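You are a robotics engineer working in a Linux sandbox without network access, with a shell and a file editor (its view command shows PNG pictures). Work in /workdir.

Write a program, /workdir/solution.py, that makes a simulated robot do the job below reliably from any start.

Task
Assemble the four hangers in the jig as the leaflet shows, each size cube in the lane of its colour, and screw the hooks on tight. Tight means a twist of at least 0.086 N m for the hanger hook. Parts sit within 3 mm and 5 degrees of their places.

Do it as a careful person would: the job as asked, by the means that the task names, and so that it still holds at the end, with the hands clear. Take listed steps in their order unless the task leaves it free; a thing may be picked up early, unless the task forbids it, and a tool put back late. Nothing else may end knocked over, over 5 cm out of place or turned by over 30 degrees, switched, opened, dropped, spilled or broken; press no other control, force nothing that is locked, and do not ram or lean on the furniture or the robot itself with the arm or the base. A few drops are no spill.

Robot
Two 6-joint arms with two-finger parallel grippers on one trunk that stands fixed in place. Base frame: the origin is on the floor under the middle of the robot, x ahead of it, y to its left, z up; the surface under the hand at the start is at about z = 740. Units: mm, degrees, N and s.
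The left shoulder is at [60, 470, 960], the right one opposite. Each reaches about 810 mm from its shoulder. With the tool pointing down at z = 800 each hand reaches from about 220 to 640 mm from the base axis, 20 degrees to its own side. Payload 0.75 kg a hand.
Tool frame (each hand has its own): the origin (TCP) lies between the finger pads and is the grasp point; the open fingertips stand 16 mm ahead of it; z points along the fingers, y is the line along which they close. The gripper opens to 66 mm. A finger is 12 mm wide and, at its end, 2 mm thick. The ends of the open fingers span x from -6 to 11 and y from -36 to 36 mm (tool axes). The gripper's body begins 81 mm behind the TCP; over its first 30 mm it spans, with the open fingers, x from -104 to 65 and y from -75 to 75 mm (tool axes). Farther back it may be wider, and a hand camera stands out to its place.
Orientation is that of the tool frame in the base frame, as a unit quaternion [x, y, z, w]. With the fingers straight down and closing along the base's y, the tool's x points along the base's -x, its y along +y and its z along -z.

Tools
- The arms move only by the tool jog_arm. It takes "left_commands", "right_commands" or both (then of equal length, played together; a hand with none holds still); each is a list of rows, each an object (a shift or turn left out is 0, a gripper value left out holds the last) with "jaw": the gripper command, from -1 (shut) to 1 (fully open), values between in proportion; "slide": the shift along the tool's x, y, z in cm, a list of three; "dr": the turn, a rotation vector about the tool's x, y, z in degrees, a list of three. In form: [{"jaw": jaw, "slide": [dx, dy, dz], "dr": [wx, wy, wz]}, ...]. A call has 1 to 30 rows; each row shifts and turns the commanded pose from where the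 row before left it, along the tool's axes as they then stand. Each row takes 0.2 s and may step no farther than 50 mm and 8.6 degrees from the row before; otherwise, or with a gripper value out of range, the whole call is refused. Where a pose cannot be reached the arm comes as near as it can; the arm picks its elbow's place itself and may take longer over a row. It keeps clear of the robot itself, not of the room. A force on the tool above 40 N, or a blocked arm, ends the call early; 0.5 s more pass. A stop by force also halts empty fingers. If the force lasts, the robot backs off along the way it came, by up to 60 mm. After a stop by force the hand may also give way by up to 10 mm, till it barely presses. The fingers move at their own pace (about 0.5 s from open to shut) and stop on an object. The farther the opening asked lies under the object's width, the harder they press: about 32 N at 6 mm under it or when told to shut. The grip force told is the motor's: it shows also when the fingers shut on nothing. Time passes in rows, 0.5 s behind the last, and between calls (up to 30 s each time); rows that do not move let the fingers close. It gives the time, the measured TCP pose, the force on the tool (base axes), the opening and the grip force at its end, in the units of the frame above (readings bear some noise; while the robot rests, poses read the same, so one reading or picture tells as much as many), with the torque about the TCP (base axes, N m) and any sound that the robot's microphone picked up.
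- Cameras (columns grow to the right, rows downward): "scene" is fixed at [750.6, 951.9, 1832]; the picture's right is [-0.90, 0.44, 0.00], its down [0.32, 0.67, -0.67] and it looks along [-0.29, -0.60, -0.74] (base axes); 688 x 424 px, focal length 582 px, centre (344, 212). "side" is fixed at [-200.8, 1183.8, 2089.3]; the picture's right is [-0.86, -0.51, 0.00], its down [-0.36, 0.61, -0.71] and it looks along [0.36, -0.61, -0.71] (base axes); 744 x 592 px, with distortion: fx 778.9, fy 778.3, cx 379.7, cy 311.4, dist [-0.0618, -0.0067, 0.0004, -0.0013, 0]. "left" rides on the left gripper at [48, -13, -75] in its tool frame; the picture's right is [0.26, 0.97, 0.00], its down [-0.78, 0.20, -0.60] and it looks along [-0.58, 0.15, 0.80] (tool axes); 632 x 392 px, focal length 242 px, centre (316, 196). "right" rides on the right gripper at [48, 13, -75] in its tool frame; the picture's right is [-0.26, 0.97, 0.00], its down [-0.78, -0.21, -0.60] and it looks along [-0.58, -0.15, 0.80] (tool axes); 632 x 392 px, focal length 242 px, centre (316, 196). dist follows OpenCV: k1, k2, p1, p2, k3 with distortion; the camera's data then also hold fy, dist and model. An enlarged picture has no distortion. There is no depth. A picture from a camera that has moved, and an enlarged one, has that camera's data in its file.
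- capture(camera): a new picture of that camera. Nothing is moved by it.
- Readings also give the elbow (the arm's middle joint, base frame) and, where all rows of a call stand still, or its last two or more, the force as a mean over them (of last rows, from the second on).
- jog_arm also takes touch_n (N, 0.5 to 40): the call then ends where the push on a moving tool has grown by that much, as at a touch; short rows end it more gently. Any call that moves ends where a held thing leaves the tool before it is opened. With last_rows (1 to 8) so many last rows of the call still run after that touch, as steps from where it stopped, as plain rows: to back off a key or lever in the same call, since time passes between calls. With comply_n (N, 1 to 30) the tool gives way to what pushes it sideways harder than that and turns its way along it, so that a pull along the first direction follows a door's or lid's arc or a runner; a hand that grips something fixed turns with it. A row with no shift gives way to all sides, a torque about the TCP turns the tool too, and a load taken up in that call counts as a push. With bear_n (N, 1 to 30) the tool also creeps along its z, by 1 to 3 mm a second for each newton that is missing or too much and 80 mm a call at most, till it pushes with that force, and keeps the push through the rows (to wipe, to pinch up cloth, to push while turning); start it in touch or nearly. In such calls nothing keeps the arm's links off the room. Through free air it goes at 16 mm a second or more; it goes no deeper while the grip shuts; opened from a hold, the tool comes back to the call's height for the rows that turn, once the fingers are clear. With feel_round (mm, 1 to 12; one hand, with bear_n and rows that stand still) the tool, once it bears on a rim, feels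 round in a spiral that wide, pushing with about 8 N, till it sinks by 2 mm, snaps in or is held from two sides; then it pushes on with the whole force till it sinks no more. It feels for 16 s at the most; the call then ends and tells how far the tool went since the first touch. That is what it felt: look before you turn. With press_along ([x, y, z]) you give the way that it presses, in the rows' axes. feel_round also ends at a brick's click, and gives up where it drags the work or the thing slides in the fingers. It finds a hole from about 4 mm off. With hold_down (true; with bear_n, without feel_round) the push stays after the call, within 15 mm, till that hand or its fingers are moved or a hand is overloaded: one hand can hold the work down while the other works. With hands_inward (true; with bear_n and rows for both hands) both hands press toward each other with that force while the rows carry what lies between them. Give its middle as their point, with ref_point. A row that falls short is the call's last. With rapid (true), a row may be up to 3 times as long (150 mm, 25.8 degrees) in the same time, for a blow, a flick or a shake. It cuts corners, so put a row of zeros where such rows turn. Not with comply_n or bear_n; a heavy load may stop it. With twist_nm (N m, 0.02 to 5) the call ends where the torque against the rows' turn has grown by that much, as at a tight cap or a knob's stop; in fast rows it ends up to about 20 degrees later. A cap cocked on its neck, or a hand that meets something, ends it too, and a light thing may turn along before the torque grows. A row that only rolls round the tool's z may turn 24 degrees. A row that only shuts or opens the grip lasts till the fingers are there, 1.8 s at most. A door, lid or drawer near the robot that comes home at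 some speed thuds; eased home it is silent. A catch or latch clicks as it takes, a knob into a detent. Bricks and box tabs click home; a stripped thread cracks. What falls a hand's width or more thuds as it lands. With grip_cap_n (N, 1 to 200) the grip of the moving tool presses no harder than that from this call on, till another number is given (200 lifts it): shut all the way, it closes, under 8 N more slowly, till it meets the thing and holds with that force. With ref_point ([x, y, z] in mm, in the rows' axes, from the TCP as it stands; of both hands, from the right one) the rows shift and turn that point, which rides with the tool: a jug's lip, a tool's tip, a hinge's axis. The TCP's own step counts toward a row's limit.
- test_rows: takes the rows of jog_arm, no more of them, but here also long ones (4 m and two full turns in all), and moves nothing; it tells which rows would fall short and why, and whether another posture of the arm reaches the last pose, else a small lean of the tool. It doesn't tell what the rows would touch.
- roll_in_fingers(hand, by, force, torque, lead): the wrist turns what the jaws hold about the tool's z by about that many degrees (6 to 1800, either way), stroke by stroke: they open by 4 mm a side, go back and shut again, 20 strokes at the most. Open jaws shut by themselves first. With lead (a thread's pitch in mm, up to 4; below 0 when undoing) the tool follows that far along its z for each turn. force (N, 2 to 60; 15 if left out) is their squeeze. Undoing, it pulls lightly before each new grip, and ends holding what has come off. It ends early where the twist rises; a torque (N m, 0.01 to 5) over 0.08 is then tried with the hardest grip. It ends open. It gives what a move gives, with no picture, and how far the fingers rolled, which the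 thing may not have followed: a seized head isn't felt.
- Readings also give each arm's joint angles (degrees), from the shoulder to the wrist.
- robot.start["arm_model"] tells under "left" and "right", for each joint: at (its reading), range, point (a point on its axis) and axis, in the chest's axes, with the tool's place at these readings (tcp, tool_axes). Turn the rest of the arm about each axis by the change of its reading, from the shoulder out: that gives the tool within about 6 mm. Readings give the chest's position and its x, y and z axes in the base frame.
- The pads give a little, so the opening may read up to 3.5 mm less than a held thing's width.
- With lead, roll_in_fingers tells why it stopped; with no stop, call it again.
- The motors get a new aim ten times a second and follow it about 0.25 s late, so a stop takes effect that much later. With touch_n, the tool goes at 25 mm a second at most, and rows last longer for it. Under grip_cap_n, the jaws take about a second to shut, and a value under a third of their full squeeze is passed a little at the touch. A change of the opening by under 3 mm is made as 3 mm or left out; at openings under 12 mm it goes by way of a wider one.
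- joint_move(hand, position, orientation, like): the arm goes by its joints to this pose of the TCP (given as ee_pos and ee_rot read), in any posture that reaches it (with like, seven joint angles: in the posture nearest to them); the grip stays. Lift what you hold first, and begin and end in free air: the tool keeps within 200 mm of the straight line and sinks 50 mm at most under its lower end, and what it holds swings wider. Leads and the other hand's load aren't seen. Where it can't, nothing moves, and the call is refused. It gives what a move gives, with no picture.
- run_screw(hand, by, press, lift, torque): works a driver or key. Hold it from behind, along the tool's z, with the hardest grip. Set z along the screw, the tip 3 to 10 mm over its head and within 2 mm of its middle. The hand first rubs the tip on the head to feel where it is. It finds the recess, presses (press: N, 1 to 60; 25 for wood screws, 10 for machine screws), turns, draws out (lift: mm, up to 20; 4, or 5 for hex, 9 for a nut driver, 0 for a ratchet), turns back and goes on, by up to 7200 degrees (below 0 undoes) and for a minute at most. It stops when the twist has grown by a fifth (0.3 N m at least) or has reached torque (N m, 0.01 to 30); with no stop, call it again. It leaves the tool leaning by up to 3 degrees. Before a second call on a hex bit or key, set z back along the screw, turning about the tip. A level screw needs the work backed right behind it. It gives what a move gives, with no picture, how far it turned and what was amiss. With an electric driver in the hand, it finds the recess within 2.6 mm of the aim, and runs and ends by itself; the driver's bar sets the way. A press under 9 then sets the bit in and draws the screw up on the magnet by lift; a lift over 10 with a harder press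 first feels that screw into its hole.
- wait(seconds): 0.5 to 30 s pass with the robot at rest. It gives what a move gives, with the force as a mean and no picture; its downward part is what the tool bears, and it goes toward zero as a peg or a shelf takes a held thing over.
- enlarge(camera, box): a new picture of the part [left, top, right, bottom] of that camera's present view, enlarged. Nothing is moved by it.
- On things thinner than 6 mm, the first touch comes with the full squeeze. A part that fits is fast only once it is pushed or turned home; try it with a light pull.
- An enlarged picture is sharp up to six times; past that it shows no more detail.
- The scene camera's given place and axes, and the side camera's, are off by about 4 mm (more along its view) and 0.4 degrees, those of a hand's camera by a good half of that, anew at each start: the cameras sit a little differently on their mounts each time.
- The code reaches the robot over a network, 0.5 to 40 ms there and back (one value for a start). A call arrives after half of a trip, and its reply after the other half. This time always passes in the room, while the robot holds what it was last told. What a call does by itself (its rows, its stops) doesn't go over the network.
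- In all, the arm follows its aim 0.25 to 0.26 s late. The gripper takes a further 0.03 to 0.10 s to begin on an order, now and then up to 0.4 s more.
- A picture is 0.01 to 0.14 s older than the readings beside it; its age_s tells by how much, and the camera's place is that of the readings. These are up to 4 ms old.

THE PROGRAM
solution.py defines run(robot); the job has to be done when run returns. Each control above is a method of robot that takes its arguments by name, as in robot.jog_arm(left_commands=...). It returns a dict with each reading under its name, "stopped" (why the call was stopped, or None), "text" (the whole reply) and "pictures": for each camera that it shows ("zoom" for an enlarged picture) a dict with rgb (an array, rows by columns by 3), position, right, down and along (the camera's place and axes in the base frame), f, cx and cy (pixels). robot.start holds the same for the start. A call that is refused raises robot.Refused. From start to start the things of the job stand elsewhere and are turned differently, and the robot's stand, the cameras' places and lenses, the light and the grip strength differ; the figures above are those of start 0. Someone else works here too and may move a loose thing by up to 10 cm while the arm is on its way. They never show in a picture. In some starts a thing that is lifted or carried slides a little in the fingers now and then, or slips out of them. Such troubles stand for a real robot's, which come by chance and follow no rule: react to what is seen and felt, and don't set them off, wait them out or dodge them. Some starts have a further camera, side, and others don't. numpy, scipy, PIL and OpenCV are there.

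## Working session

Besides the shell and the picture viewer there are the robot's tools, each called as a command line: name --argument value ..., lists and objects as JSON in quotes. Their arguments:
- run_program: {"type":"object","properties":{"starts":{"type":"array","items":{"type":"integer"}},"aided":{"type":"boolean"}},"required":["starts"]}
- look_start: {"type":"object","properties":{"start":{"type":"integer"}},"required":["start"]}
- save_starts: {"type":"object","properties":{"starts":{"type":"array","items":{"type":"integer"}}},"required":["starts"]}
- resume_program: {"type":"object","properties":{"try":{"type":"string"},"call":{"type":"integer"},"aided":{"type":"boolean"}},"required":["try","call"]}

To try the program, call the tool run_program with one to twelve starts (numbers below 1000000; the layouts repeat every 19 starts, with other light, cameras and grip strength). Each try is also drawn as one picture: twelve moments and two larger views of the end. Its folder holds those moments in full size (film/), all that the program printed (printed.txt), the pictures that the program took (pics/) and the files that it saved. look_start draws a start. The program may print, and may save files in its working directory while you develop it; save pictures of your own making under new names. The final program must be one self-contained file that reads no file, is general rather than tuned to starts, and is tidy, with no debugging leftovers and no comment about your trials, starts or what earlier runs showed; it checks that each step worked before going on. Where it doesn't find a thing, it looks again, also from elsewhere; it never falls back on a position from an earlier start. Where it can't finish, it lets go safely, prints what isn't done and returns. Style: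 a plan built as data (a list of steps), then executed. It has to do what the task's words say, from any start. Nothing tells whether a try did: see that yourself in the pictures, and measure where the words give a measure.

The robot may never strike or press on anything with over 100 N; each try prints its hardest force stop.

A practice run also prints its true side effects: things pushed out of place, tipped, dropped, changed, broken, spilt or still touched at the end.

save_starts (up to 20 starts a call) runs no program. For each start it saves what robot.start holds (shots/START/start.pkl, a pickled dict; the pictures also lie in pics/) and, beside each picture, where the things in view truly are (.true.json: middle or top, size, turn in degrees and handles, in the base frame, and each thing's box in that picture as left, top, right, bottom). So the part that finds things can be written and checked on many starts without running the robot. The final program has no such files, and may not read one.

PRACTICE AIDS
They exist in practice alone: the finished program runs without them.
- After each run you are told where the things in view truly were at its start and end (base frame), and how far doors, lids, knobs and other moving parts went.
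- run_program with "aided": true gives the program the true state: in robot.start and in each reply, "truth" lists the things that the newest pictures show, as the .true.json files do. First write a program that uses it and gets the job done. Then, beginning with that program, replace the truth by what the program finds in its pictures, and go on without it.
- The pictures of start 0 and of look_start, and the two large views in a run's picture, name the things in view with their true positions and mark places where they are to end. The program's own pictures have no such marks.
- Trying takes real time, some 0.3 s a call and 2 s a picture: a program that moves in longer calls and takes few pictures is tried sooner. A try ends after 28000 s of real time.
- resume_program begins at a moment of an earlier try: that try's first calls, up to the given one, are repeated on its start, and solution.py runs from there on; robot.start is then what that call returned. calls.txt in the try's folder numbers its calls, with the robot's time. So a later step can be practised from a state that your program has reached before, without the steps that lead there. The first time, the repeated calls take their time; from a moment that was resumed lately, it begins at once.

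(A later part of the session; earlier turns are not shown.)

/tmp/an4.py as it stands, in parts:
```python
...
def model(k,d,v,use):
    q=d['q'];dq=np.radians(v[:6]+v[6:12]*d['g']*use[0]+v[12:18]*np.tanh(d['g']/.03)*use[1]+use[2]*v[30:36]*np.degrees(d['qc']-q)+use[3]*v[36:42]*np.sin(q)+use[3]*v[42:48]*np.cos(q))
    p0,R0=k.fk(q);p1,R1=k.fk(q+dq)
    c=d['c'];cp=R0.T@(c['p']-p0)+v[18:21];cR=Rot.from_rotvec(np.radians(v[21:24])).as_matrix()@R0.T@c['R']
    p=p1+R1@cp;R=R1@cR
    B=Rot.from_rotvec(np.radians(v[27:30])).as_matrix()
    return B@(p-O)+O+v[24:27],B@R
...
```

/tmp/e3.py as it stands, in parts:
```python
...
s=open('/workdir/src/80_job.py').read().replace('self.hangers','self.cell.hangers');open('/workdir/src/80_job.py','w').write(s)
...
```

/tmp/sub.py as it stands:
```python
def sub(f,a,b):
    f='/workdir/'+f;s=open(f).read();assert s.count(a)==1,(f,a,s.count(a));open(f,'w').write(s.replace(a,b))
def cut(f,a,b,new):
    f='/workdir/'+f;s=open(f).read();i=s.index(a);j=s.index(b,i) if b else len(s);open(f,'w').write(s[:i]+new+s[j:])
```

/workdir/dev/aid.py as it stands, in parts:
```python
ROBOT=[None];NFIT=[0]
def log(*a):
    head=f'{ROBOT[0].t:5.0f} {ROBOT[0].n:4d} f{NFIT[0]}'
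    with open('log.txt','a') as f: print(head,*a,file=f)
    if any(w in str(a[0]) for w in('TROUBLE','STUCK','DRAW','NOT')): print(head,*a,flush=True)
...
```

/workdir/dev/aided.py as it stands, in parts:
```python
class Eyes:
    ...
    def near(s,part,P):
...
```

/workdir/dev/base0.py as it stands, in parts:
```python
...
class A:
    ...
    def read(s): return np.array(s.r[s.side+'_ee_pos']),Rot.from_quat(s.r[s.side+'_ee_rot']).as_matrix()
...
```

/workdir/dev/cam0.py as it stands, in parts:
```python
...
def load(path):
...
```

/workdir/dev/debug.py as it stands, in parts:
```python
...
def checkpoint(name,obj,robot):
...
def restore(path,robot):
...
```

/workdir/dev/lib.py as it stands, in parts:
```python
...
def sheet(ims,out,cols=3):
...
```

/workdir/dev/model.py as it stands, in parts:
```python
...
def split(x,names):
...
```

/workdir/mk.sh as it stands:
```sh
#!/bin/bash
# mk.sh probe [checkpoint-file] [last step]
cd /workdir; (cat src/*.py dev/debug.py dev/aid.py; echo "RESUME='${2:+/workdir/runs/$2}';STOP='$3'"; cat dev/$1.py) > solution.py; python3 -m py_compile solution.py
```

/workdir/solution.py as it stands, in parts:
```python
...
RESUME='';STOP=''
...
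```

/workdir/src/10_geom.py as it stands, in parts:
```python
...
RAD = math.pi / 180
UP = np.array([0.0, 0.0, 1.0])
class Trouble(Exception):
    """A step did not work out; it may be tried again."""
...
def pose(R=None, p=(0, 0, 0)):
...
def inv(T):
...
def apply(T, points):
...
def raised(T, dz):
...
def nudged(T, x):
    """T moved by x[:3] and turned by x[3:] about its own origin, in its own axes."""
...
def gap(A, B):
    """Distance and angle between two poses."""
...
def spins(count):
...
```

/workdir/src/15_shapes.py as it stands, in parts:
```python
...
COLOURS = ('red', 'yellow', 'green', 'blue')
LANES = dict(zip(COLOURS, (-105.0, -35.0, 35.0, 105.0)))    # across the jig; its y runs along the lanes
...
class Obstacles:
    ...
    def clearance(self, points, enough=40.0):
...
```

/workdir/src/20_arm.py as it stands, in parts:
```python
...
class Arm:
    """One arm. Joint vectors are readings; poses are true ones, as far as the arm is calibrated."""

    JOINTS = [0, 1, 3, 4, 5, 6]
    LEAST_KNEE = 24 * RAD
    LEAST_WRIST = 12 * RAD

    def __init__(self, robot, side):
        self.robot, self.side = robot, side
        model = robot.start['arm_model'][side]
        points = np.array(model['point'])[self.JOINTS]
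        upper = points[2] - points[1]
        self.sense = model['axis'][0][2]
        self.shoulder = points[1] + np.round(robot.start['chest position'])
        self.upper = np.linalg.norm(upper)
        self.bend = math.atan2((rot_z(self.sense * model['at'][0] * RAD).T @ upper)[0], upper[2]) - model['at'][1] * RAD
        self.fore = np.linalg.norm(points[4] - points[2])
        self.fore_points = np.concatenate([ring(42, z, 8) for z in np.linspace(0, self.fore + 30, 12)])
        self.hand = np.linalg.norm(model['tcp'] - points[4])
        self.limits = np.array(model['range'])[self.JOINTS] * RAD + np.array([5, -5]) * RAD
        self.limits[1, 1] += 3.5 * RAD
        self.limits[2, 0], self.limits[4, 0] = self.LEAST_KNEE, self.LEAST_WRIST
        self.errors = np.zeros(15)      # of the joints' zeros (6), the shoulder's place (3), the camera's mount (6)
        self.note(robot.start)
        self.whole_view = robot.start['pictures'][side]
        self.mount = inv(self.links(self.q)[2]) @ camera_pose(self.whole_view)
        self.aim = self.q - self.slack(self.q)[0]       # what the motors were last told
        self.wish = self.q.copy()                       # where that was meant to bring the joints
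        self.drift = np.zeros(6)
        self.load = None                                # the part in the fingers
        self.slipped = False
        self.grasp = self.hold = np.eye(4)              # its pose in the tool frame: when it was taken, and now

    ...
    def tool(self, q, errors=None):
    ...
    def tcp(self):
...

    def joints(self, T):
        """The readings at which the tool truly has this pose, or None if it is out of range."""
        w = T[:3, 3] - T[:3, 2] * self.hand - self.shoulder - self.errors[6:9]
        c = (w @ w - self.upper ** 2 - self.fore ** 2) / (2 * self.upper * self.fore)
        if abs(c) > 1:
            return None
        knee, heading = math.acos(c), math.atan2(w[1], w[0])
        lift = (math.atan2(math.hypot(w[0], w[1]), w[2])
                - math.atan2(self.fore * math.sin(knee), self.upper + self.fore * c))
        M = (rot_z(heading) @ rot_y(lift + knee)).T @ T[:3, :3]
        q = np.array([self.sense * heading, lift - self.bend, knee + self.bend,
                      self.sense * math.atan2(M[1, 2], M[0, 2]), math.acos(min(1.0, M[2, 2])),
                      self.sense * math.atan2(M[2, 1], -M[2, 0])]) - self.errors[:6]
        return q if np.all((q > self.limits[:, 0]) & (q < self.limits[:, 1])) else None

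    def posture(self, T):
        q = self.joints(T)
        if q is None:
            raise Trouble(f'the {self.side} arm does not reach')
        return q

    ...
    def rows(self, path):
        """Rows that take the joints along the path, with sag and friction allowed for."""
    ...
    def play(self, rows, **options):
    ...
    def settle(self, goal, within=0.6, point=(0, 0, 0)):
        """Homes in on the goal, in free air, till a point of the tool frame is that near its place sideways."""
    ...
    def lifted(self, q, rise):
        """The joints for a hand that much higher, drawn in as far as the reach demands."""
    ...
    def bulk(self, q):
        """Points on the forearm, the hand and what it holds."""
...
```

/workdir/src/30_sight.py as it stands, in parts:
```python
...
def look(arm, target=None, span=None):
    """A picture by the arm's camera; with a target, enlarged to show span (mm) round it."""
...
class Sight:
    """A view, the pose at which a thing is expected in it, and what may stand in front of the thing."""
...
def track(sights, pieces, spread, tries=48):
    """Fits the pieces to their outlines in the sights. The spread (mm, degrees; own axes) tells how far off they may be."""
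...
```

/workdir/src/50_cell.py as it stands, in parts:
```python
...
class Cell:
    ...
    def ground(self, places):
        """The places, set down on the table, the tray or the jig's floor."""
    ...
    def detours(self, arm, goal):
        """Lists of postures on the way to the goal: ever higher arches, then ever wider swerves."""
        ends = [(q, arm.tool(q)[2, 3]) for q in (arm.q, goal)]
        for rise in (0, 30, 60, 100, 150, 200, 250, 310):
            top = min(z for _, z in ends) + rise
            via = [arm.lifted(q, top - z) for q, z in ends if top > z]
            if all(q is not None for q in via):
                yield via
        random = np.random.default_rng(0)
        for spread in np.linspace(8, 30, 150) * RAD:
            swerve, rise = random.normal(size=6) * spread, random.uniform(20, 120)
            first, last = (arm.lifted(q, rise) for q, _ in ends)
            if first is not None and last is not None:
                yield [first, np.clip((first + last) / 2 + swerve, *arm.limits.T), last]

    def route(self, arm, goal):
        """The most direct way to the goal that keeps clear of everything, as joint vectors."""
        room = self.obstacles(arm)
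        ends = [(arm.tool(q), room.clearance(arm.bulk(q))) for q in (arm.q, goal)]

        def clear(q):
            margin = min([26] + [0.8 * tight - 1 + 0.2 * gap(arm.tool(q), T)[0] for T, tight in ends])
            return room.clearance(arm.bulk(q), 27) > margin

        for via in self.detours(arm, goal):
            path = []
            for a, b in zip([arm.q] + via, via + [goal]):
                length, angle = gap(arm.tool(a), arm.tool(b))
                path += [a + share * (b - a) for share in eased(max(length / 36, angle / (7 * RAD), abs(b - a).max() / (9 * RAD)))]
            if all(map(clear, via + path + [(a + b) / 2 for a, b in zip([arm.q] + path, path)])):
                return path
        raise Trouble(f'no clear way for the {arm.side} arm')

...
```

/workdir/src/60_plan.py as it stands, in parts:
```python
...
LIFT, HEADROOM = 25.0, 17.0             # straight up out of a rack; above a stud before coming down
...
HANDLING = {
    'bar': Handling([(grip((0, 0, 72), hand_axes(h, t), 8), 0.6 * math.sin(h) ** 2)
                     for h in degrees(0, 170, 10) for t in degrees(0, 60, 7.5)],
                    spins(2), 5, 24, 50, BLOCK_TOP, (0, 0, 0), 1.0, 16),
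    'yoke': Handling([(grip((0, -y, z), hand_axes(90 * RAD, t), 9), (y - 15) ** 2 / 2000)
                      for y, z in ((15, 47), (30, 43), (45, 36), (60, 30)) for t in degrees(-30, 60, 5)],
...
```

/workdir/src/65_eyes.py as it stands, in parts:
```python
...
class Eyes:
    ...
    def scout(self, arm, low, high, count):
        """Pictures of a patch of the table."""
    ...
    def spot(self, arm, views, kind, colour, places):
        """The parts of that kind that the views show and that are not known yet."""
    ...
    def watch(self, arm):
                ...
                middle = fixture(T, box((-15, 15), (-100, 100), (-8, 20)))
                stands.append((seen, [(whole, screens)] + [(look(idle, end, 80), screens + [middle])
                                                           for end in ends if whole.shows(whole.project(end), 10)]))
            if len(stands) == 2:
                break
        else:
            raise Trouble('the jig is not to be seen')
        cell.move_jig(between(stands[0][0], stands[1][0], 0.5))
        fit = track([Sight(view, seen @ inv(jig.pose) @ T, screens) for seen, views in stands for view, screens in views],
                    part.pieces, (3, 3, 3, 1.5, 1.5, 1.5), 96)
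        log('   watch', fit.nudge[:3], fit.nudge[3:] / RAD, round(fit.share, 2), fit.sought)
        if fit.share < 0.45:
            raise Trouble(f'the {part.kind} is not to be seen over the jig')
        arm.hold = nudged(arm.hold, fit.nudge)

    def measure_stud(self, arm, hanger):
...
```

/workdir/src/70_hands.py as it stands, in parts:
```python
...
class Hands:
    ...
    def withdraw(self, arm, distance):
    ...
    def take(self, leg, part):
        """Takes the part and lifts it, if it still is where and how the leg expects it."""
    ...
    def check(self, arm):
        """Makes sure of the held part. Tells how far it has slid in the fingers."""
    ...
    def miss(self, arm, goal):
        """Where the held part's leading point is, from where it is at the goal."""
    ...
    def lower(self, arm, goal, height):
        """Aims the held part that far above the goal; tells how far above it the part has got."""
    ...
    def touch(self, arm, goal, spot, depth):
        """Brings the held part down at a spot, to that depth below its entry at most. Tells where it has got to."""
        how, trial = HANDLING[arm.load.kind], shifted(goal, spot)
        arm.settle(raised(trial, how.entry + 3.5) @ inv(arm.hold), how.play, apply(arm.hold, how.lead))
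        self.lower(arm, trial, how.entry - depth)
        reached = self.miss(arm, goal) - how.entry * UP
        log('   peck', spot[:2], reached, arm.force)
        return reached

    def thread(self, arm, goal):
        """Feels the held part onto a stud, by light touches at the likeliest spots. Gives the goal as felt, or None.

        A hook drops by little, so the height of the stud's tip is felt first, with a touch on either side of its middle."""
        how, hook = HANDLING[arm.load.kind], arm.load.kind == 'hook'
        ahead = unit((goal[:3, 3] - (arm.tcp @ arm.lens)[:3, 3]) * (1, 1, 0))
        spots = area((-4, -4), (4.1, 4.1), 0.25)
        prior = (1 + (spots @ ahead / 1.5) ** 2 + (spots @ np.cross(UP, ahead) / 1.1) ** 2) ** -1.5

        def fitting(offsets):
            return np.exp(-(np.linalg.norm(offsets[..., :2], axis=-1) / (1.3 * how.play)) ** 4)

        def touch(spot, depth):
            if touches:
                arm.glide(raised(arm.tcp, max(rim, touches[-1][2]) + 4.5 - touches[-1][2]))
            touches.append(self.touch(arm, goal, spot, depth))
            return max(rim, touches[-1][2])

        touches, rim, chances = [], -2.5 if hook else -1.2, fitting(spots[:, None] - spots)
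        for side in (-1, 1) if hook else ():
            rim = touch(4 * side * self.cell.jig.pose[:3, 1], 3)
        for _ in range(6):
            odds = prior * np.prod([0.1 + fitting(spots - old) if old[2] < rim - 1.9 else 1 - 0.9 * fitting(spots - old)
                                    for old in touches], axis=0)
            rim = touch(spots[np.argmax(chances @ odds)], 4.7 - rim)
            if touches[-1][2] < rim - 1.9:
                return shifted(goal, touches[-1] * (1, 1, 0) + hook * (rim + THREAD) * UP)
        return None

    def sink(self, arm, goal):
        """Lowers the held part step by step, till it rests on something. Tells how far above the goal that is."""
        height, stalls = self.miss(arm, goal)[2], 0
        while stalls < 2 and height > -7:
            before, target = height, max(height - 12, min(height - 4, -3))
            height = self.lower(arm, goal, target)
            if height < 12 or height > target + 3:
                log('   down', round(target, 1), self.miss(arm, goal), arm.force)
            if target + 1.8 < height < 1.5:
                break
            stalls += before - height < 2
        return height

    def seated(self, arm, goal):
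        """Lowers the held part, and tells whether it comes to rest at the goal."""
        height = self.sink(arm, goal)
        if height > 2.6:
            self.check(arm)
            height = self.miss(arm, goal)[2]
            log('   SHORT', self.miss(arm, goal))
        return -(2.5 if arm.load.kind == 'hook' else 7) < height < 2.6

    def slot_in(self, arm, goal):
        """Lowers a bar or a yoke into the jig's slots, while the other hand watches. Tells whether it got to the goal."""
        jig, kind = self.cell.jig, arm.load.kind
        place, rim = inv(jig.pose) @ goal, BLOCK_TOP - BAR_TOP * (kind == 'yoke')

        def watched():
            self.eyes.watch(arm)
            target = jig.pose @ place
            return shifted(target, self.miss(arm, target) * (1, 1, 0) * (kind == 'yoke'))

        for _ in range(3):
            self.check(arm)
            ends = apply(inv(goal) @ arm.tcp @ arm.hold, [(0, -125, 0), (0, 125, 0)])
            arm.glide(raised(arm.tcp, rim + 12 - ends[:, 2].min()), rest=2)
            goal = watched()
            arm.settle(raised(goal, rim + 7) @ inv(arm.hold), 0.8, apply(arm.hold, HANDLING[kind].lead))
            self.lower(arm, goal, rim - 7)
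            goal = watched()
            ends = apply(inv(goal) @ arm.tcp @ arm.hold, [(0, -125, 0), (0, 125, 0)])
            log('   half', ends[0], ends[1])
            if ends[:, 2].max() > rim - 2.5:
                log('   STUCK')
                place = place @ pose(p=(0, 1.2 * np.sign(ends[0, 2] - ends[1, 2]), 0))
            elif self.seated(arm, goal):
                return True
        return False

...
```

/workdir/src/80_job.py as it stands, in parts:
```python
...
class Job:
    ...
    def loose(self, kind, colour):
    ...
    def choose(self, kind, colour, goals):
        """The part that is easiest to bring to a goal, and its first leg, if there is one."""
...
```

View /tmp/s.png

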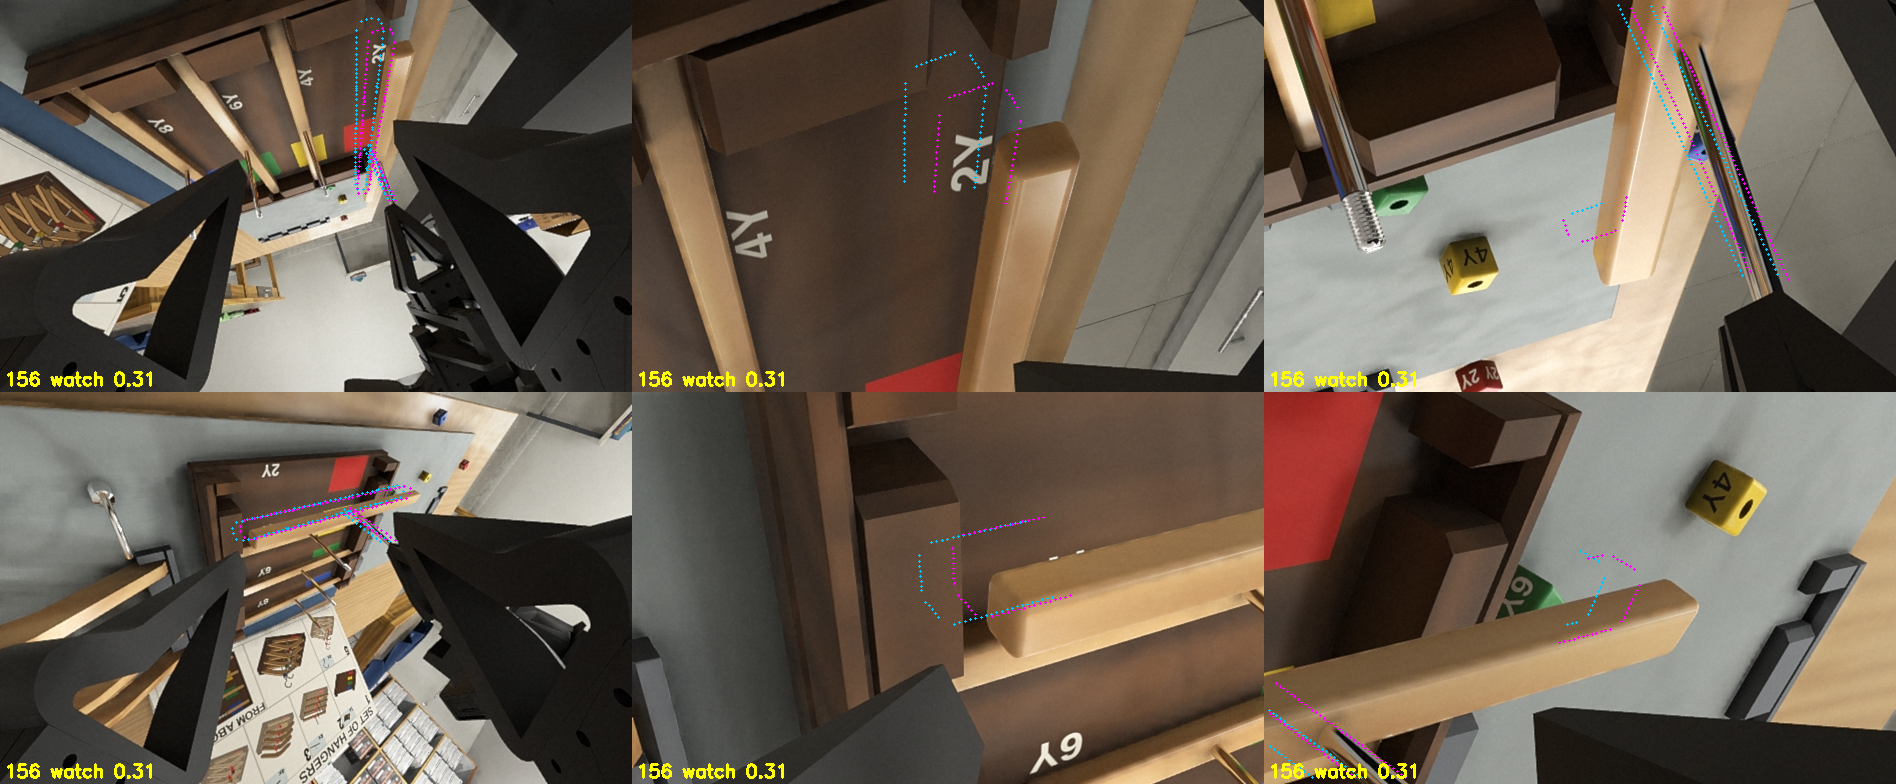

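```bash
cd /workdir && grep -B36 "not to be seen over" runs/036_start4/log.txt | head -26 | cut -c1-150;echo; grep -B36 "not to be seen over" runs/036_start11/log.txt | head -26| cut -c1-150; grep -E "^ *2(2[6-9]|3[0-9]|4[0-8]) l" runs/036_start4/moves.txt | cut -c1-160
```

```text
  267  192 f120    jig seen [-0.05 -0.2   0.34] [-0.1  -0.02  0.16] 0.87 105
  267  194 f121    watch [-0.78  1.11  1.54] [ 0.25  0.14 -0.05] 0.75 548
  267  194 f121    half [  -0.08 -124.38   17.38] [ -0.33 125.62  18.51]
  269  195 f121    down 5.9 [-0.6   0.55  6.34] [ 0.4 -0.9  0.7]
  270  196 f121    down -3 [-0.27  0.76 -1.22] [-0.8  2.4  3.1]
  271  197 f121    down -5.2 [ 0.65  0.24 -1.32] [-2.2  3.5  5.9]
  275  202 f122    measure bar [ 2.07 -0.13 -4.05] [0.32 1.45 0.26] 0.75 472
[bar_yellow call 202 t 275 cpu 23]
  275  202 f122 bar red: left from [494.36 288.64 752.25] to [367.13 -15.59 766.2 ] tilt 8 8 cost 1.51
  286  207 f123    measure bar [-0.18  0.21 -2.1 ] [ 0.1  -0.12 -0.08] 0.82 609
  288  210 f124    measure bar [ 0.35  0.01 -0.26] [-0.12  0.54 -0.05] 0.84 661
  292  215 f128    hold bar [-0.26  0.15  0.12] [ 0.04  0.3  -0.23] 0.81 0.81 723 3.8 
  299  218 f132    hold bar [-0.49 -0.03  0.75] [-0.09  0.23 -0.28] 0.82 0.82 726 3.8 
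  302  220 f132    tour 38 0.7 [ 444.83 -233.35 1030.2 ]
  307  222 f134    jig seen [-0.11 -0.1   0.  ] [ 0.   -0.07 -0.26] 0.87 88
  307  224 f134    tour 38 0.52 [ 204.9  -174.05  978.93]
  314  227 f136    jig seen [-0.03  0.08  0.2 ] [ 0.    0.04 -0.03] 0.86 70
  314  229 f137    watch [-1.27  1.95 -1.08] [ 0.31 -0.11  0.1 ] 0.76 441
  320  235 f137    tour 35 0.74 [ 445.4  -235.   1020.93]
  329  238 f139    jig seen [-0.35 -0.64  0.15] [-0.05 -0.08 -0.3 ] 0.86 93
  329  240 f139    tour 35 0.49 [ 254.19 -224.91  969.66]
  334  242 f141    jig seen [0.19 1.08 0.62] [0.02 0.05 0.25] 0.81 81
  334  244 f142    watch [ 0.06 -0.12 -0.53] [-0.98  0.51  0.65] 0.74 533
  334  244 f142    half [   1.58 -126.97   21.09] [  0.42 122.97  15.8 ]
  336  245 f142    down 6.4 [6.24 3.74 9.65] [-3.1  7.8  4.8]
  337  246 f142    down -2.3 [10.64  3.59  6.19] [-0.6  5.2  9.7]

  162  103 f77    jig seen [ 0.36  0.26 -0.69] [ 0.23 -0.03  0.04] 0.89 178
  162  105 f78    watch [-0.7   0.01 -1.  ] [ 0.25  0.06 -0.09] 0.75 554
  162  105 f78    half [  -0.29 -125.99   15.02] [  0.63 124.    14.47]
  164  106 f78    down 2.7 [-0.8   0.22  1.47] [0.1 0.1 0.4]
  165  107 f78    down -3 [-0.41  0.43 -2.26] [-1.5  1.9  1.5]
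  166  108 f78    down -6.3 [ 0.56 -0.23 -2.8 ] [-1.6  2.6  4.8]
  170  113 f79    measure bar [ 0.64 -0.41  1.01] [0.06 0.02 0.03] 0.76 432
[bar_blue call 113 t 170 cpu 14]
  170  113 f79 bar green: left from [437.5  283.56 752.03] to [504.18 -19.22 766.2 ] tilt 45 45 cost 2.02
  182  118 f80    measure bar [ 0.6   0.2  -0.98] [0.25 0.06 0.06] 0.77 341
  184  121 f81    measure bar [ 1.28  0.08 -1.  ] [-0.    0.02  0.11] 0.78 412
  188  126 f85    hold bar [0.07 0.1  0.56] [-0.04 -0.3   0.35] 0.73 0.73 405 3.5 
  194  129 f89    hold bar [0.53 0.46 0.27] [ 0.2  -0.35  0.41] 0.74 0.74 402 3.5 
  197  131 f89    tour 32 0.82 [ 491.68 -246.31  948.1 ]
  202  133 f91    jig seen [-0.21  0.01 -0.35] [ 0.1  -0.07 -0.  ] 0.88 118
  202  135 f91    tour 32 0.79 [ 604.04 -212.76  948.1 ]
  206  137 f93    jig seen [-0.39  0.19 -0.3 ] [ 0.06 -0.11 -0.03] 0.88 113
  206  139 f94    watch [-2.56  0.87 -1.33] [ 0.06  0.18 -0.45] 0.76 614
  211  144 f94    tour 33 0.84 [ 604.53 -212.53  939.48]
  213  146 f96    jig seen [-0.51  0.19 -0.32] [ 0.05 -0.03 -0.07] 0.88 95
  213  148 f96    tour 33 0.76 [ 433.34 -239.97  939.48]
  217  150 f98    jig seen [ 0.26 -0.33  0.13] [ 0.11 -0.05  0.03] 0.86 121
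  217  152 f99    watch [ 0.55 -1.01  2.13] [-0.63 -0.12 -0.11] 0.77 587
  217  152 f99    half [  -1.   -126.8    21.13] [  0.07 123.18  17.94]
  219  153 f99    down 7.5 [ 3.42  0.42 14.03] [-2.6  5.3  3.9]
  221  154 f99    down 2.0 [6.1  3.21 8.8 ] [-1.1  4.2  5.7]
 230 l glide   n 1 dt 1.3 q [60.6 49.2 47.3 -7.1 80.7 63.2] miss [ 0.03  0.04 -0.09  0.02  0.7   0.08] mm [-1.3  1.7 -0. ] F [-0.7  2.  -0.2]
 231 l glide   n 1 dt 0.7 q [60.5 49.2 47.3 -7.  80.6 63.1] miss [-0.1   0.01 -0.07  0.11  0.57  0.01] mm [-0.3  1.8  0.1] F [ 0.4 -1.9 -0.9]
 232 l glide   n 1 dt 0.8 q [60.6 49.2 47.3 -7.1 80.3 63.1] miss [ 0.09  0.   -0.09  0.02  0.35  0.  ] mm [-1.2  0.2  0.4] F [ 0.  -0.7 -0.7]
 233 l glide   n 1 dt 0.8 q [60.6 49.2 47.1 -7.1 80.2 62.9] miss [ 0.03  0.02 -0.2  -0.01  0.22 -0.19] mm [-0.2 -0.1  0.8] F [-0.1  1.6 -0.7]
 234 l glide   n 4 dt 1.3 q [60.5 49.8 48.5 -7.1 77.9 62.9] miss [-0.02  0.04 -0.45  0.07  0.11 -0.45] mm [ 0.7 -1.3  2. ] F [ 0.5 -0.3  1.3]
 245 l glide   n 4 dt 1.8 q [60.3 50.5 48.8 -8.1 77.5 63. ] miss [-0.7  -0.43  0.21 -0.03 -0.02 -0.33] mm [6.  4.  3.2] F [-3.1  7.8  4.8]
 246 l glide   n 4 dt 1.3 q [60.1 50.7 49.3 -8.5 76.4 63.6] miss [-0.91 -0.78 -0.11 -0.38  0.13  0.08] mm [9.7 4.3 8.6] F [-0.6  5.2  9.7]
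 247 l glide   n 4 dt 1.3 q [60.1 50.8 49.1 -8.5 76.6 63.6] miss [-0.94 -0.71 -0.34 -0.32  0.41  0.09] mm [9.7 4.5 9.1] F [-1.4  7.8  8.3]
 248 l glide   n 4 dt 1.3 q [60.  51.  48.9 -8.5 76.7 63.7] miss [-0.96 -0.51 -0.55 -0.33  0.56  0.18] mm [10.   4.6  8.2] F [-0.1  6.8 10.1]
```

```bash
cd /workdir && cat /tmp/sub.py; cat > /tmp/e.py <<'E'
exec(open('/tmp/sub.py').read())
f='src/20_arm.py'
sub(f,'''        self.limits = np.array(model['range'])[self.JOINTS] * RAD + np.array([5, -5]) * RAD
        self.limits[1, 1] += 3.5 * RAD
        self.limits[2, 0], self.limits[4, 0] = self.LEAST_KNEE, self.LEAST_WRIST
''','''        self.range = (np.array(model['range'])[self.JOINTS] + (2, -2)) * RAD
        self.range[1, 1] += 1.8 * RAD
        self.range[2, 0], self.range[4, 0] = self.LEAST_KNEE, self.LEAST_WRIST
        self.limits = self.range + self.SPARE       # plans keep within these
''')
sub(f,'''    LEAST_KNEE = 24 * RAD
    LEAST_WRIST = 12 * RAD
''','''    LEAST_KNEE, LEAST_WRIST = 14 * RAD, 5 * RAD
    SPARE = np.array([(3, -3), (3, -1.3), (10, -3), (3, -3), (7, -3), (3, -3)]) * RAD
''')
sub(f,'''    def joints(self, T):
        """The readings at which the tool truly has this pose, or None if it is out of range."""
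''','''    def joints(self, T, limits=None):
        """The readings at which the tool truly has this pose, or None if they are beyond the limits."""
        low, high = (self.limits if limits is None else limits).T
''')
sub(f,"return q if np.all((q > self.limits[:, 0]) & (q < self.limits[:, 1])) else None","return q if np.all((q > low) & (q < high)) else None")
sub(f,"        q = self.joints(T)\n        if q is None:","        q = self.joints(T, self.range)\n        if q is None:")
f='src/50_cell.py'
sub(f,'''        def clear(q):
            margin = min([26] + [0.8 * tight - 1 + 0.2 * gap(arm.tool(q), T)[0] for T, tight in ends])
            return room.clearance(arm.bulk(q), 27) > margin

        for via in self.detours(arm, goal):
''','''        def clear(q):
            margin = min([ample] + [0.8 * tight - 1 + 0.2 * gap(arm.tool(q), T)[0] for T, tight in ends])
            return room.clearance(arm.bulk(q), 27) > margin

        arches, swerves = self.detours(arm, goal)
        for ample, via in [*product((26, 16), arches), *product((20, 12), swerves), *product((8,), arches)]:
''')
cut(f,'''        """Lists of postures on the way to the goal: ever''','''    def route(''','''        """Lists of postures on the way to the goal: ever higher arches, and ever wider swerves."""
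        ends, arches, swerves = [(q, arm.tool(q)[2, 3]) for q in (arm.q, goal)], [], []
        for rise in (0, 30, 60, 100, 150, 200, 250, 310):
            top = min(z for _, z in ends) + rise
            via = [arm.lifted(q, top - z) for q, z in ends if top > z]
            if all(q is not None for q in via):
                arches.append(via)
        random = np.random.default_rng(0)
        for spread in np.linspace(8, 30, 120) * RAD:
            swerve, rise = random.normal(size=6) * spread, random.uniform(20, 120)
            first, last = (arm.lifted(q, rise) for q, _ in ends)
            if first is not None and last is not None:
                swerves.append([first, np.clip((first + last) / 2 + swerve, *arm.limits.T), last])
        return arches, swerves

''')
f='src/70_hands.py'
sub(f,'''to that depth below its entry at most. Tells where it has got to."""''','''to that depth below its entry at most.

        Tells where it came down, and where it has slid to from there."""''')
sub(f,'''        self.lower(arm, trial, how.entry - depth)
        reached = self.miss(arm, goal) - how.entry * UP
        log('   peck', spot[:2], reached, arm.force)
        return reached
''','''        aimed = self.miss(arm, goal)
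        self.lower(arm, trial, how.entry - depth)
        reached = self.miss(arm, goal) - how.entry * UP
        log('   peck', spot[:2], aimed[:2], reached, arm.force)
        return np.r_[aimed[:2], reached[2]], reached
''')
sub(f,"touches.append(self.touch(arm, goal, spot, depth))","touches.extend(self.touch(arm, goal, spot, depth))")
sub(f,'''            odds = prior * np.prod([0.1 + fitting(spots - old) if old[2] < rim - 1.9 else 1 - 0.9 * fitting(spots - old)
''','''            odds = prior * np.prod([0.4 + fitting(spots - old) if old[2] < rim - 1.9 else 1 - 0.75 * fitting(spots - old)
''')
sub(f,"before, target = height, max(height - 12, min(height - 4, -3))","before, target = height, max(height - 9, min(height - 4, -3))")
sub(f,'''            if target + 1.8 < height < 1.5:
                break
''','''            if target + 1.8 < height < 1.5 or height > target + 6:
                break
''')
sub(f,'''        if height > 2.6:
            self.check(arm)
            height = self.miss(arm, goal)[2]
''','''        if height > 2.6:
            self.lower(arm, goal, height)
            self.check(arm)
            height = self.miss(arm, goal)[2]
''')
sub(f,'''            arm.settle(raised(goal, rim + 7) @ inv(arm.hold), 0.8, apply(arm.hold, HANDLING[kind].lead))
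            self.lower(arm, goal, rim - 7)
''','''            arm.settle(raised(goal, rim + 6) @ inv(arm.hold), 0.8, apply(arm.hold, HANDLING[kind].lead))
            self.lower(arm, goal, rim - 9)
''')
sub(f,"            if ends[:, 2].max() > rim - 2.5:","            if ends[:, 2].max() > rim - (6 if np.ptp(ends[:, 2]) > 2.8 else 4):")
f='src/65_eyes.py'
sub(f,'''        fit = track([Sight(view, seen @ inv(jig.pose) @ T, screens) for seen, views in stands for view, screens in views],
                    part.pieces, (3, 3, 3, 1.5, 1.5, 1.5), 96)
        log('   watch', fit.nudge[:3], fit.nudge[3:] / RAD, round(fit.share, 2), fit.sought)
        if fit.share < 0.45:
            raise Trouble(f'the {part.kind} is not to be seen over the jig')
        arm.hold = nudged(arm.hold, fit.nudge)
''','''        sights = [Sight(view, seen @ inv(jig.pose) @ T, screens) for seen, views in stands for view, screens in views]
        for spread in ((3, 3, 3, 1.5, 1.5, 1.5), (7, 7, 8, 3, 7, 3)):
            fit = track(sights, part.pieces, spread, 96)
            log('   watch', fit.nudge[:3], fit.nudge[3:] / RAD, round(fit.share, 2), fit.sought)
            if fit.share > 0.5:
                arm.hold = nudged(arm.hold, fit.nudge)
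                return
        raise Trouble(f'the {part.kind} is not to be seen over the jig')
''')
E
python3 /tmp/e.py; grep -h " half " runs/036_start*/log.txt | tr -d '[]' | awk '{printf "%.1f/%.1f(%.1f) ", $7,$10,($6+$9)/2} END {print ""}'
```

```text
def sub(f,a,b):
    f='/workdir/'+f;s=open(f).read();assert s.count(a)==1,(f,a,s.count(a));open(f,'w').write(s.replace(a,b))
def cut(f,a,b,new):
    f='/workdir/'+f;s=open(f).read();i=s.index(a);j=s.index(b,i) if b else len(s);open(f,'w').write(s[:i]+new+s[j:])
15.4/15.3(-1.3) 16.7/18.6(-0.2) 17.1/15.9(0.7) 19.5/17.4(-0.9) 15.0/14.5(-1.0) 21.1/17.9(-1.8) 9.6/14.5(0.6) 18.6/21.8(1.9) 17.6/14.0(-0.1) 15.3/15.6(-0.2) 14.9/14.2(-0.8) 18.9/19.4(0.8) 19.7/16.3(-1.2) 15.9/16.3(0.7) 13.6/12.1(-3.4) 19.8/15.3(-0.5) 18.1/16.6(0.9) 15.6/20.7(2.5) 21.1/9.9(-2.6) 15.0/12.8(-0.9) 15.1/18.8(1.5) 16.9/19.7(1.0) 14.6/23.4(1.3) 14.9/14.0(1.1) 1.1/1.5(0.1) 1.9/11.7(1.3) 2.1/1.9(-0.0) 15.7/14.6(-0.8) 12.2/20.8(1.3) 17.4/18.5(0.6) 21.1/15.8(-2.0) 18.7/16.7(-0.3) 1.7/1.0(-0.1) 
```

```bash
cd /workdir && cat > /tmp/e.py <<'E'
exec(open('/tmp/sub.py').read())
f='src/70_hands.py'
sub(f,"rim - (6 if np.ptp(ends[:, 2]) > 2.8 else 4):","rim - 4.2:")
E
python3 /tmp/e.py; cat > dev/drops.py <<'E'
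# dev: drops parts on purpose and takes pictures
import random
def run(robot):
    (job,done),robot=restore(RESUME,robot);ROBOT[0]=robot
    C=job.cell;rnd=random.Random(len(done))
    for A in C.arms:
        A.range=A.limits-A.SPARE
    for kind in STOP.split(','):
        arm=C.left if kind in('bar','cube') else C.right
        colour=rnd.choice([c for c in COLOURS if kind not in C.hangers[c] and job.loose(kind,c)])
        place=pose(p=(LANES[colour],0,job.HEIGHTS[kind]))
        goals=[C.jig.pose@place@A for A in (spins(24) if kind=='hook' else HANDLING[kind].alike)]
        try:
            part,leg=job.choose(kind,colour,goals);arm=leg.arm
            job.hands.take(leg,part)
            path=C.route(arm,arm.posture(raised(leg.goal,HANDLING[kind].entry+HEADROOM)@inv(arm.hold)))
            k=int(len(path)*rnd.uniform(.25,1))
            arm.wish=arm.q.copy();rows=arm.rows(path[:k])
            rows[-1]=dict(rows[-1],jaw=HANDLING[kind].opening/33-1)
            try: arm.play(rows+[{}]*3)
            except Trouble as e: log('TROUBLE',e)
            T=arm.tcp@arm.hold;arm.load=None;C.things.remove(part)
            log('DRAW drop',kind,colour,T[:3,3])
            job.hands.withdraw(arm,60)
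            views=[];near=T[:3,3]
            for v in job.eyes.scout(arm,near[:2]-110,near[:2]+110,5):
                z=look(arm,C.ground(near[None])[0]+10*UP,230)
                views.append([dict(rgb=w.rgb.astype(np.uint8),f=w.f,c=w.centre+.5,pose=w.pose,tcp=arm.tcp,opening=arm.opening) for w in(v,z)])
            name=f'{kind}{robot.n}'
            checkpoint(name,(job,done),robot)
            pickle.dump(dict(kind=kind,colour=part.colour,T=T,views=views,truth=robot.last.get('truth')),open(f'drop_{name}.pkl','wb'))
        except Trouble as e: log('TROUBLE',e)
E
grep -h "^\[" runs/036_start11/log.txt | tr '\n' ' '; echo;  grep -h "^\[" runs/036_start14/log.txt | tr '\n' ' '; echo;  grep -h "^\[" runs/036_start12/log.txt | tr '\n' ' '; ./mk.sh drops 036_start11/ck_bar_blue.pkl bar,bar,bar,hook,hook,yoke,yoke
```

```text
[calibrate call 42 t 87 cpu 5] [survey call 64 t 114 cpu 9] [jig call 64 t 114 cpu 9] [bar_blue call 113 t 170 cpu 14] [bar_green_t0 call 171 t 234 cpu 20] [bar_green call 234 t 307 cpu 26] [bar_yellow call 305 t 376 cpu 34] [bar_red call 351 t 431 cpu 39] [yoke_blue call 393 t 495 cpu 43] [yoke_green call 428 t 545 cpu 47] [yoke_yellow call 464 t 595 cpu 51] [yoke_red call 499 t 634 cpu 55] [cube_blue call 576 t 750 cpu 65] [cube_green call 602 t 790 cpu 66] [cube_yellow call 633 t 833 cpu 68] [cube_red call 660 t 882 cpu 71] [hook_blue call 703 t 931 cpu 76] [screw_blue call 776 t 1048 cpu 76] [hook_green call 815 t 1096 cpu 82] [screw_green call 897 t 1237 cpu 83] [hook_yellow_t0 call 1029 t 1363 cpu 92] [hook_yellow call 1085 t 1433 cpu 97] [screw_yellow call 1153 t 1549 cpu 98] [hook_red_t0 call 1231 t 1630 cpu 108] [hook_red call 1282 t 1686 cpu 115] [screw_red call 1353 t 1802 cpu 116] [park call 1354 t 1806 cpu 116] 
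[calibrate call 48 t 91 cpu 5] [survey call 71 t 120 cpu 10] [jig call 71 t 120 cpu 11] [bar_red call 119 t 179 cpu 16] [bar_yellow call 166 t 231 cpu 20] [bar_green call 213 t 285 cpu 25] [bar_blue call 262 t 342 cpu 30] [yoke_red call 298 t 394 cpu 34] [yoke_yellow call 332 t 430 cpu 38] [yoke_green_t0 call 346 t 444 cpu 39] [yoke_green_t1 call 353 t 451 cpu 39] [yoke_green call 390 t 496 cpu 43] [yoke_blue call 429 t 544 cpu 47] [cube_red call 481 t 616 cpu 51] [cube_yellow call 509 t 658 cpu 53] [cube_green call 560 t 736 cpu 61] [cube_blue call 586 t 770 cpu 62] [hook_red call 629 t 823 cpu 66] [screw_red call 704 t 948 cpu 67] [hook_yellow call 750 t 1001 cpu 73] [screw_yellow call 820 t 1116 cpu 73] [hook_green call 859 t 1164 cpu 78] [screw_green call 929 t 1284 cpu 79] [hook_blue call 972 t 1335 cpu 84] [screw_blue call 1041 t 1451 cpu 84] [park call 1042 t 1456 cpu 84] 
[calibrate call 39 t 88 cpu 5] [survey call 63 t 121 cpu 10] [jig call 63 t 121 cpu 10] [bar_blue call 112 t 178 cpu 15] [bar_green call 162 t 236 cpu 21] [bar_yellow call 211 t 296 cpu 27] [bar_red call 259 t 354 cpu 32] [yoke_blue call 300 t 412 cpu 35] [yoke_green call 339 t 464 cpu 40] [yoke_yellow call 375 t 514 cpu 44] [yoke_red call 412 t 553 cpu 47] [cube_blue call 441 t 592 cpu 49] [cube_green_t0 call 443 t 593 cpu 51] [cube_green_t1 call 445 t 596 cpu 53] [cube_green_t2 call 447 t 599 cpu 55] [cube_green_t3 call 449 t 601 cpu 57] [cube_yellow_t0 call 462 t 622 cpu 63] [cube_yellow_t1 call 481 t 646 cpu 70] [cube_yellow call 540 t 720 cpu 79] [cube_red call 566 t 754 cpu 81] [hook_blue call 614 t 812 cpu 84] [screw_blue call 713 t 962 cpu 85] [hook_yellow call 752 t 1007 cpu 90] [screw_yellow call 824 t 1126 cpu 91] [hook_red call 864 t 1178 cpu 95] [screw_red call 930 t 1290 cpu 96] [park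 call 931 t 1295 cpu 96] 
```

resume_program --try "036_start11" --call 113 --aided true

```text
start 11: the program ran to its end; ended at 438 s after 203 calls; force stops 0; side effects: none; picture: runs/037_start11/film.png
truly, at the start (base frame, mm): hanger jig middle [465.0, -20.0, 771.0], turned -90.0 degrees; hanger bar middle [435.0, 283.0, 799.0], turned -90.0 degrees; hanger yoke middle [435.0, -323.0, 781.0], turned -90.0 degrees; red size cube middle [310.0, 180.0, 760.0], turned -45.0 degrees; hanger bar middle [490.0, 283.0, 799.0], turned -90.0 degrees; hanger yoke middle [490.0, -323.0, 781.0], turned -90.0 degrees; yellow size cube middle [329.0, 325.0, 760.0], turned -43.0 degrees; hanger bar middle [545.0, 283.0, 799.0], turned -90.0 degrees; hanger yoke middle [545.0, -323.0, 781.0], turned -90.0 degrees; green size cube middle [372.0, 448.0, 748.0], turned 163.0 degrees; hanger bar middle [600.0, 283.0, 799.0], turned -90.0 degrees; hanger yoke middle [600.0, -323.0, 781.0], turned -90.0 degrees; blue size cube middle [313.0, 279.0, 760.0], turned 8.0 degrees; hanger hook middle [355.0, -225.0, 789.0], turned 0.0 degrees; hanger hook middle [355.0, -293.0, 789.0], turned 0.0 degrees; hanger hook middle [355.0, -361.0, 789.0], turned 0.0 degrees
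truly, at the end (base frame, mm): hanger jig middle [465.0, -20.0, 771.0], turned -90.0 degrees; hanger bar middle [521.0, 244.0, 815.0], turned -87.0 degrees; hanger yoke middle [422.0, -295.0, 763.0], turned -80.0 degrees; red size cube middle [310.0, 180.0, 760.0], turned -45.0 degrees; hanger bar middle [483.0, 204.0, 821.0], turned -90.0 degrees; hanger yoke middle [523.0, -201.0, 783.0], turned -30.0 degrees; yellow size cube middle [329.0, 325.0, 760.0], turned -43.0 degrees; hanger bar middle [544.0, 271.0, 804.0], turned -90.0 degrees; hanger yoke middle [517.0, -322.0, 768.0], turned -86.0 degrees; green size cube middle [372.0, 448.0, 748.0], turned 163.0 degrees; hanger bar middle [570.0, -21.0, 813.0], turned -90.0 degrees; hanger yoke middle [628.0, -322.0, 760.0], turned -94.0 degrees; blue size cube middle [313.0, 279.0, 760.0], turned 8.0 degrees; hanger hook middle [354.0, -225.0, 789.0], turned 1.0 degrees; hanger hook middle [434.0, -174.0, 759.0], turned 83.0 degrees; hanger hook middle [355.0, -361.0, 789.0], turned 0.0 degrees
  192  127 f6 DRAW drop bar red [475.25 156.33 838.26]
  233  158 f12 DRAW drop bar green [510.55 178.09 902.65]
  271  189 f18 DRAW drop bar red [539.71 249.19 834.93]
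  316  223 f24 DRAW drop hook red [ 395.71 -165.54  887.12]
  362  256 f26 TROUBLE the jaws shut to 0 mm, not on the hook
  379  269 f32 DRAW drop yoke red [ 448.01 -263.09  813.99]
  419  299 f38 DRAW drop yoke green [ 499.14 -226.62  961.58]
```

```bash
cd /workdir && cat > /tmp/a.py <<'E'
exec(open('/workdir/dev/lib.py').read())
ims=[]
for f in sorted(glob.glob('runs/037_start11/drop_*.pkl')):
    d=pickle.load(open(f,'rb'));print(f,len(d['views']))
    for vz in d['views'][:3]: ims.append(vz[1]['rgb'][...,::-1])
sheet([cv2.resize(i,None,fx=.75,fy=.75,interpolation=cv2.INTER_AREA) for i in ims],'/tmp/s.png',3)
print(json.dumps(d['truth'])[:900])
E
python3 /tmp/a.py
```

```text
runs/037_start11/drop_bar144.pkl 5
runs/037_start11/drop_bar175.pkl 5
runs/037_start11/drop_bar206.pkl 5
runs/037_start11/drop_hook240.pkl 5
runs/037_start11/drop_yoke286.pkl 5
runs/037_start11/drop_yoke316.pkl 5
[{"name": "hanger jig", "centre": [465.0, -20.0, 771.0], "size": [270.0, 256.0, 38.0], "yaw": -90.0, "tilt": 0, "foot_top_z": [752.0, 790.0]}, {"name": "hanger bar", "centre": [521.0, 244.0, 815.0], "size": [250.0, 14.0, 94.0], "yaw": -87.0, "tilt": 31, "foot_top_z": [752.0, 878.0]}, {"name": "hanger yoke", "centre": [422.0, -295.0, 763.0], "size": [250.0, 14.0, 58.0], "yaw": -80.0, "tilt": 97, "foot_top_z": [747.0, 780.0]}, {"name": "red size cube", "centre": [310.0, 180.0, 760.0], "size": [16.0, 16.0, 16.0], "yaw": -45.0, "tilt": 0, "foot_top_z": [752.0, 768.0]}, {"name": "hanger bar", "centre": [483.0, 204.0, 821.0], "size": [250.0, 14.0, 94.0], "yaw": -90.0, "tilt": 11, "foot_top_z": [752.0, 890.0]}, {"name": "hanger yoke", "centre": [523.0, -201.0, 783.0], "size": [250.0, 14.0, 58.0], "yaw": -30.0, "tilt": 77, "foot_top_z": [752.0, 814.0]}, {"name": "yellow size cube", "centre":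 [32
```

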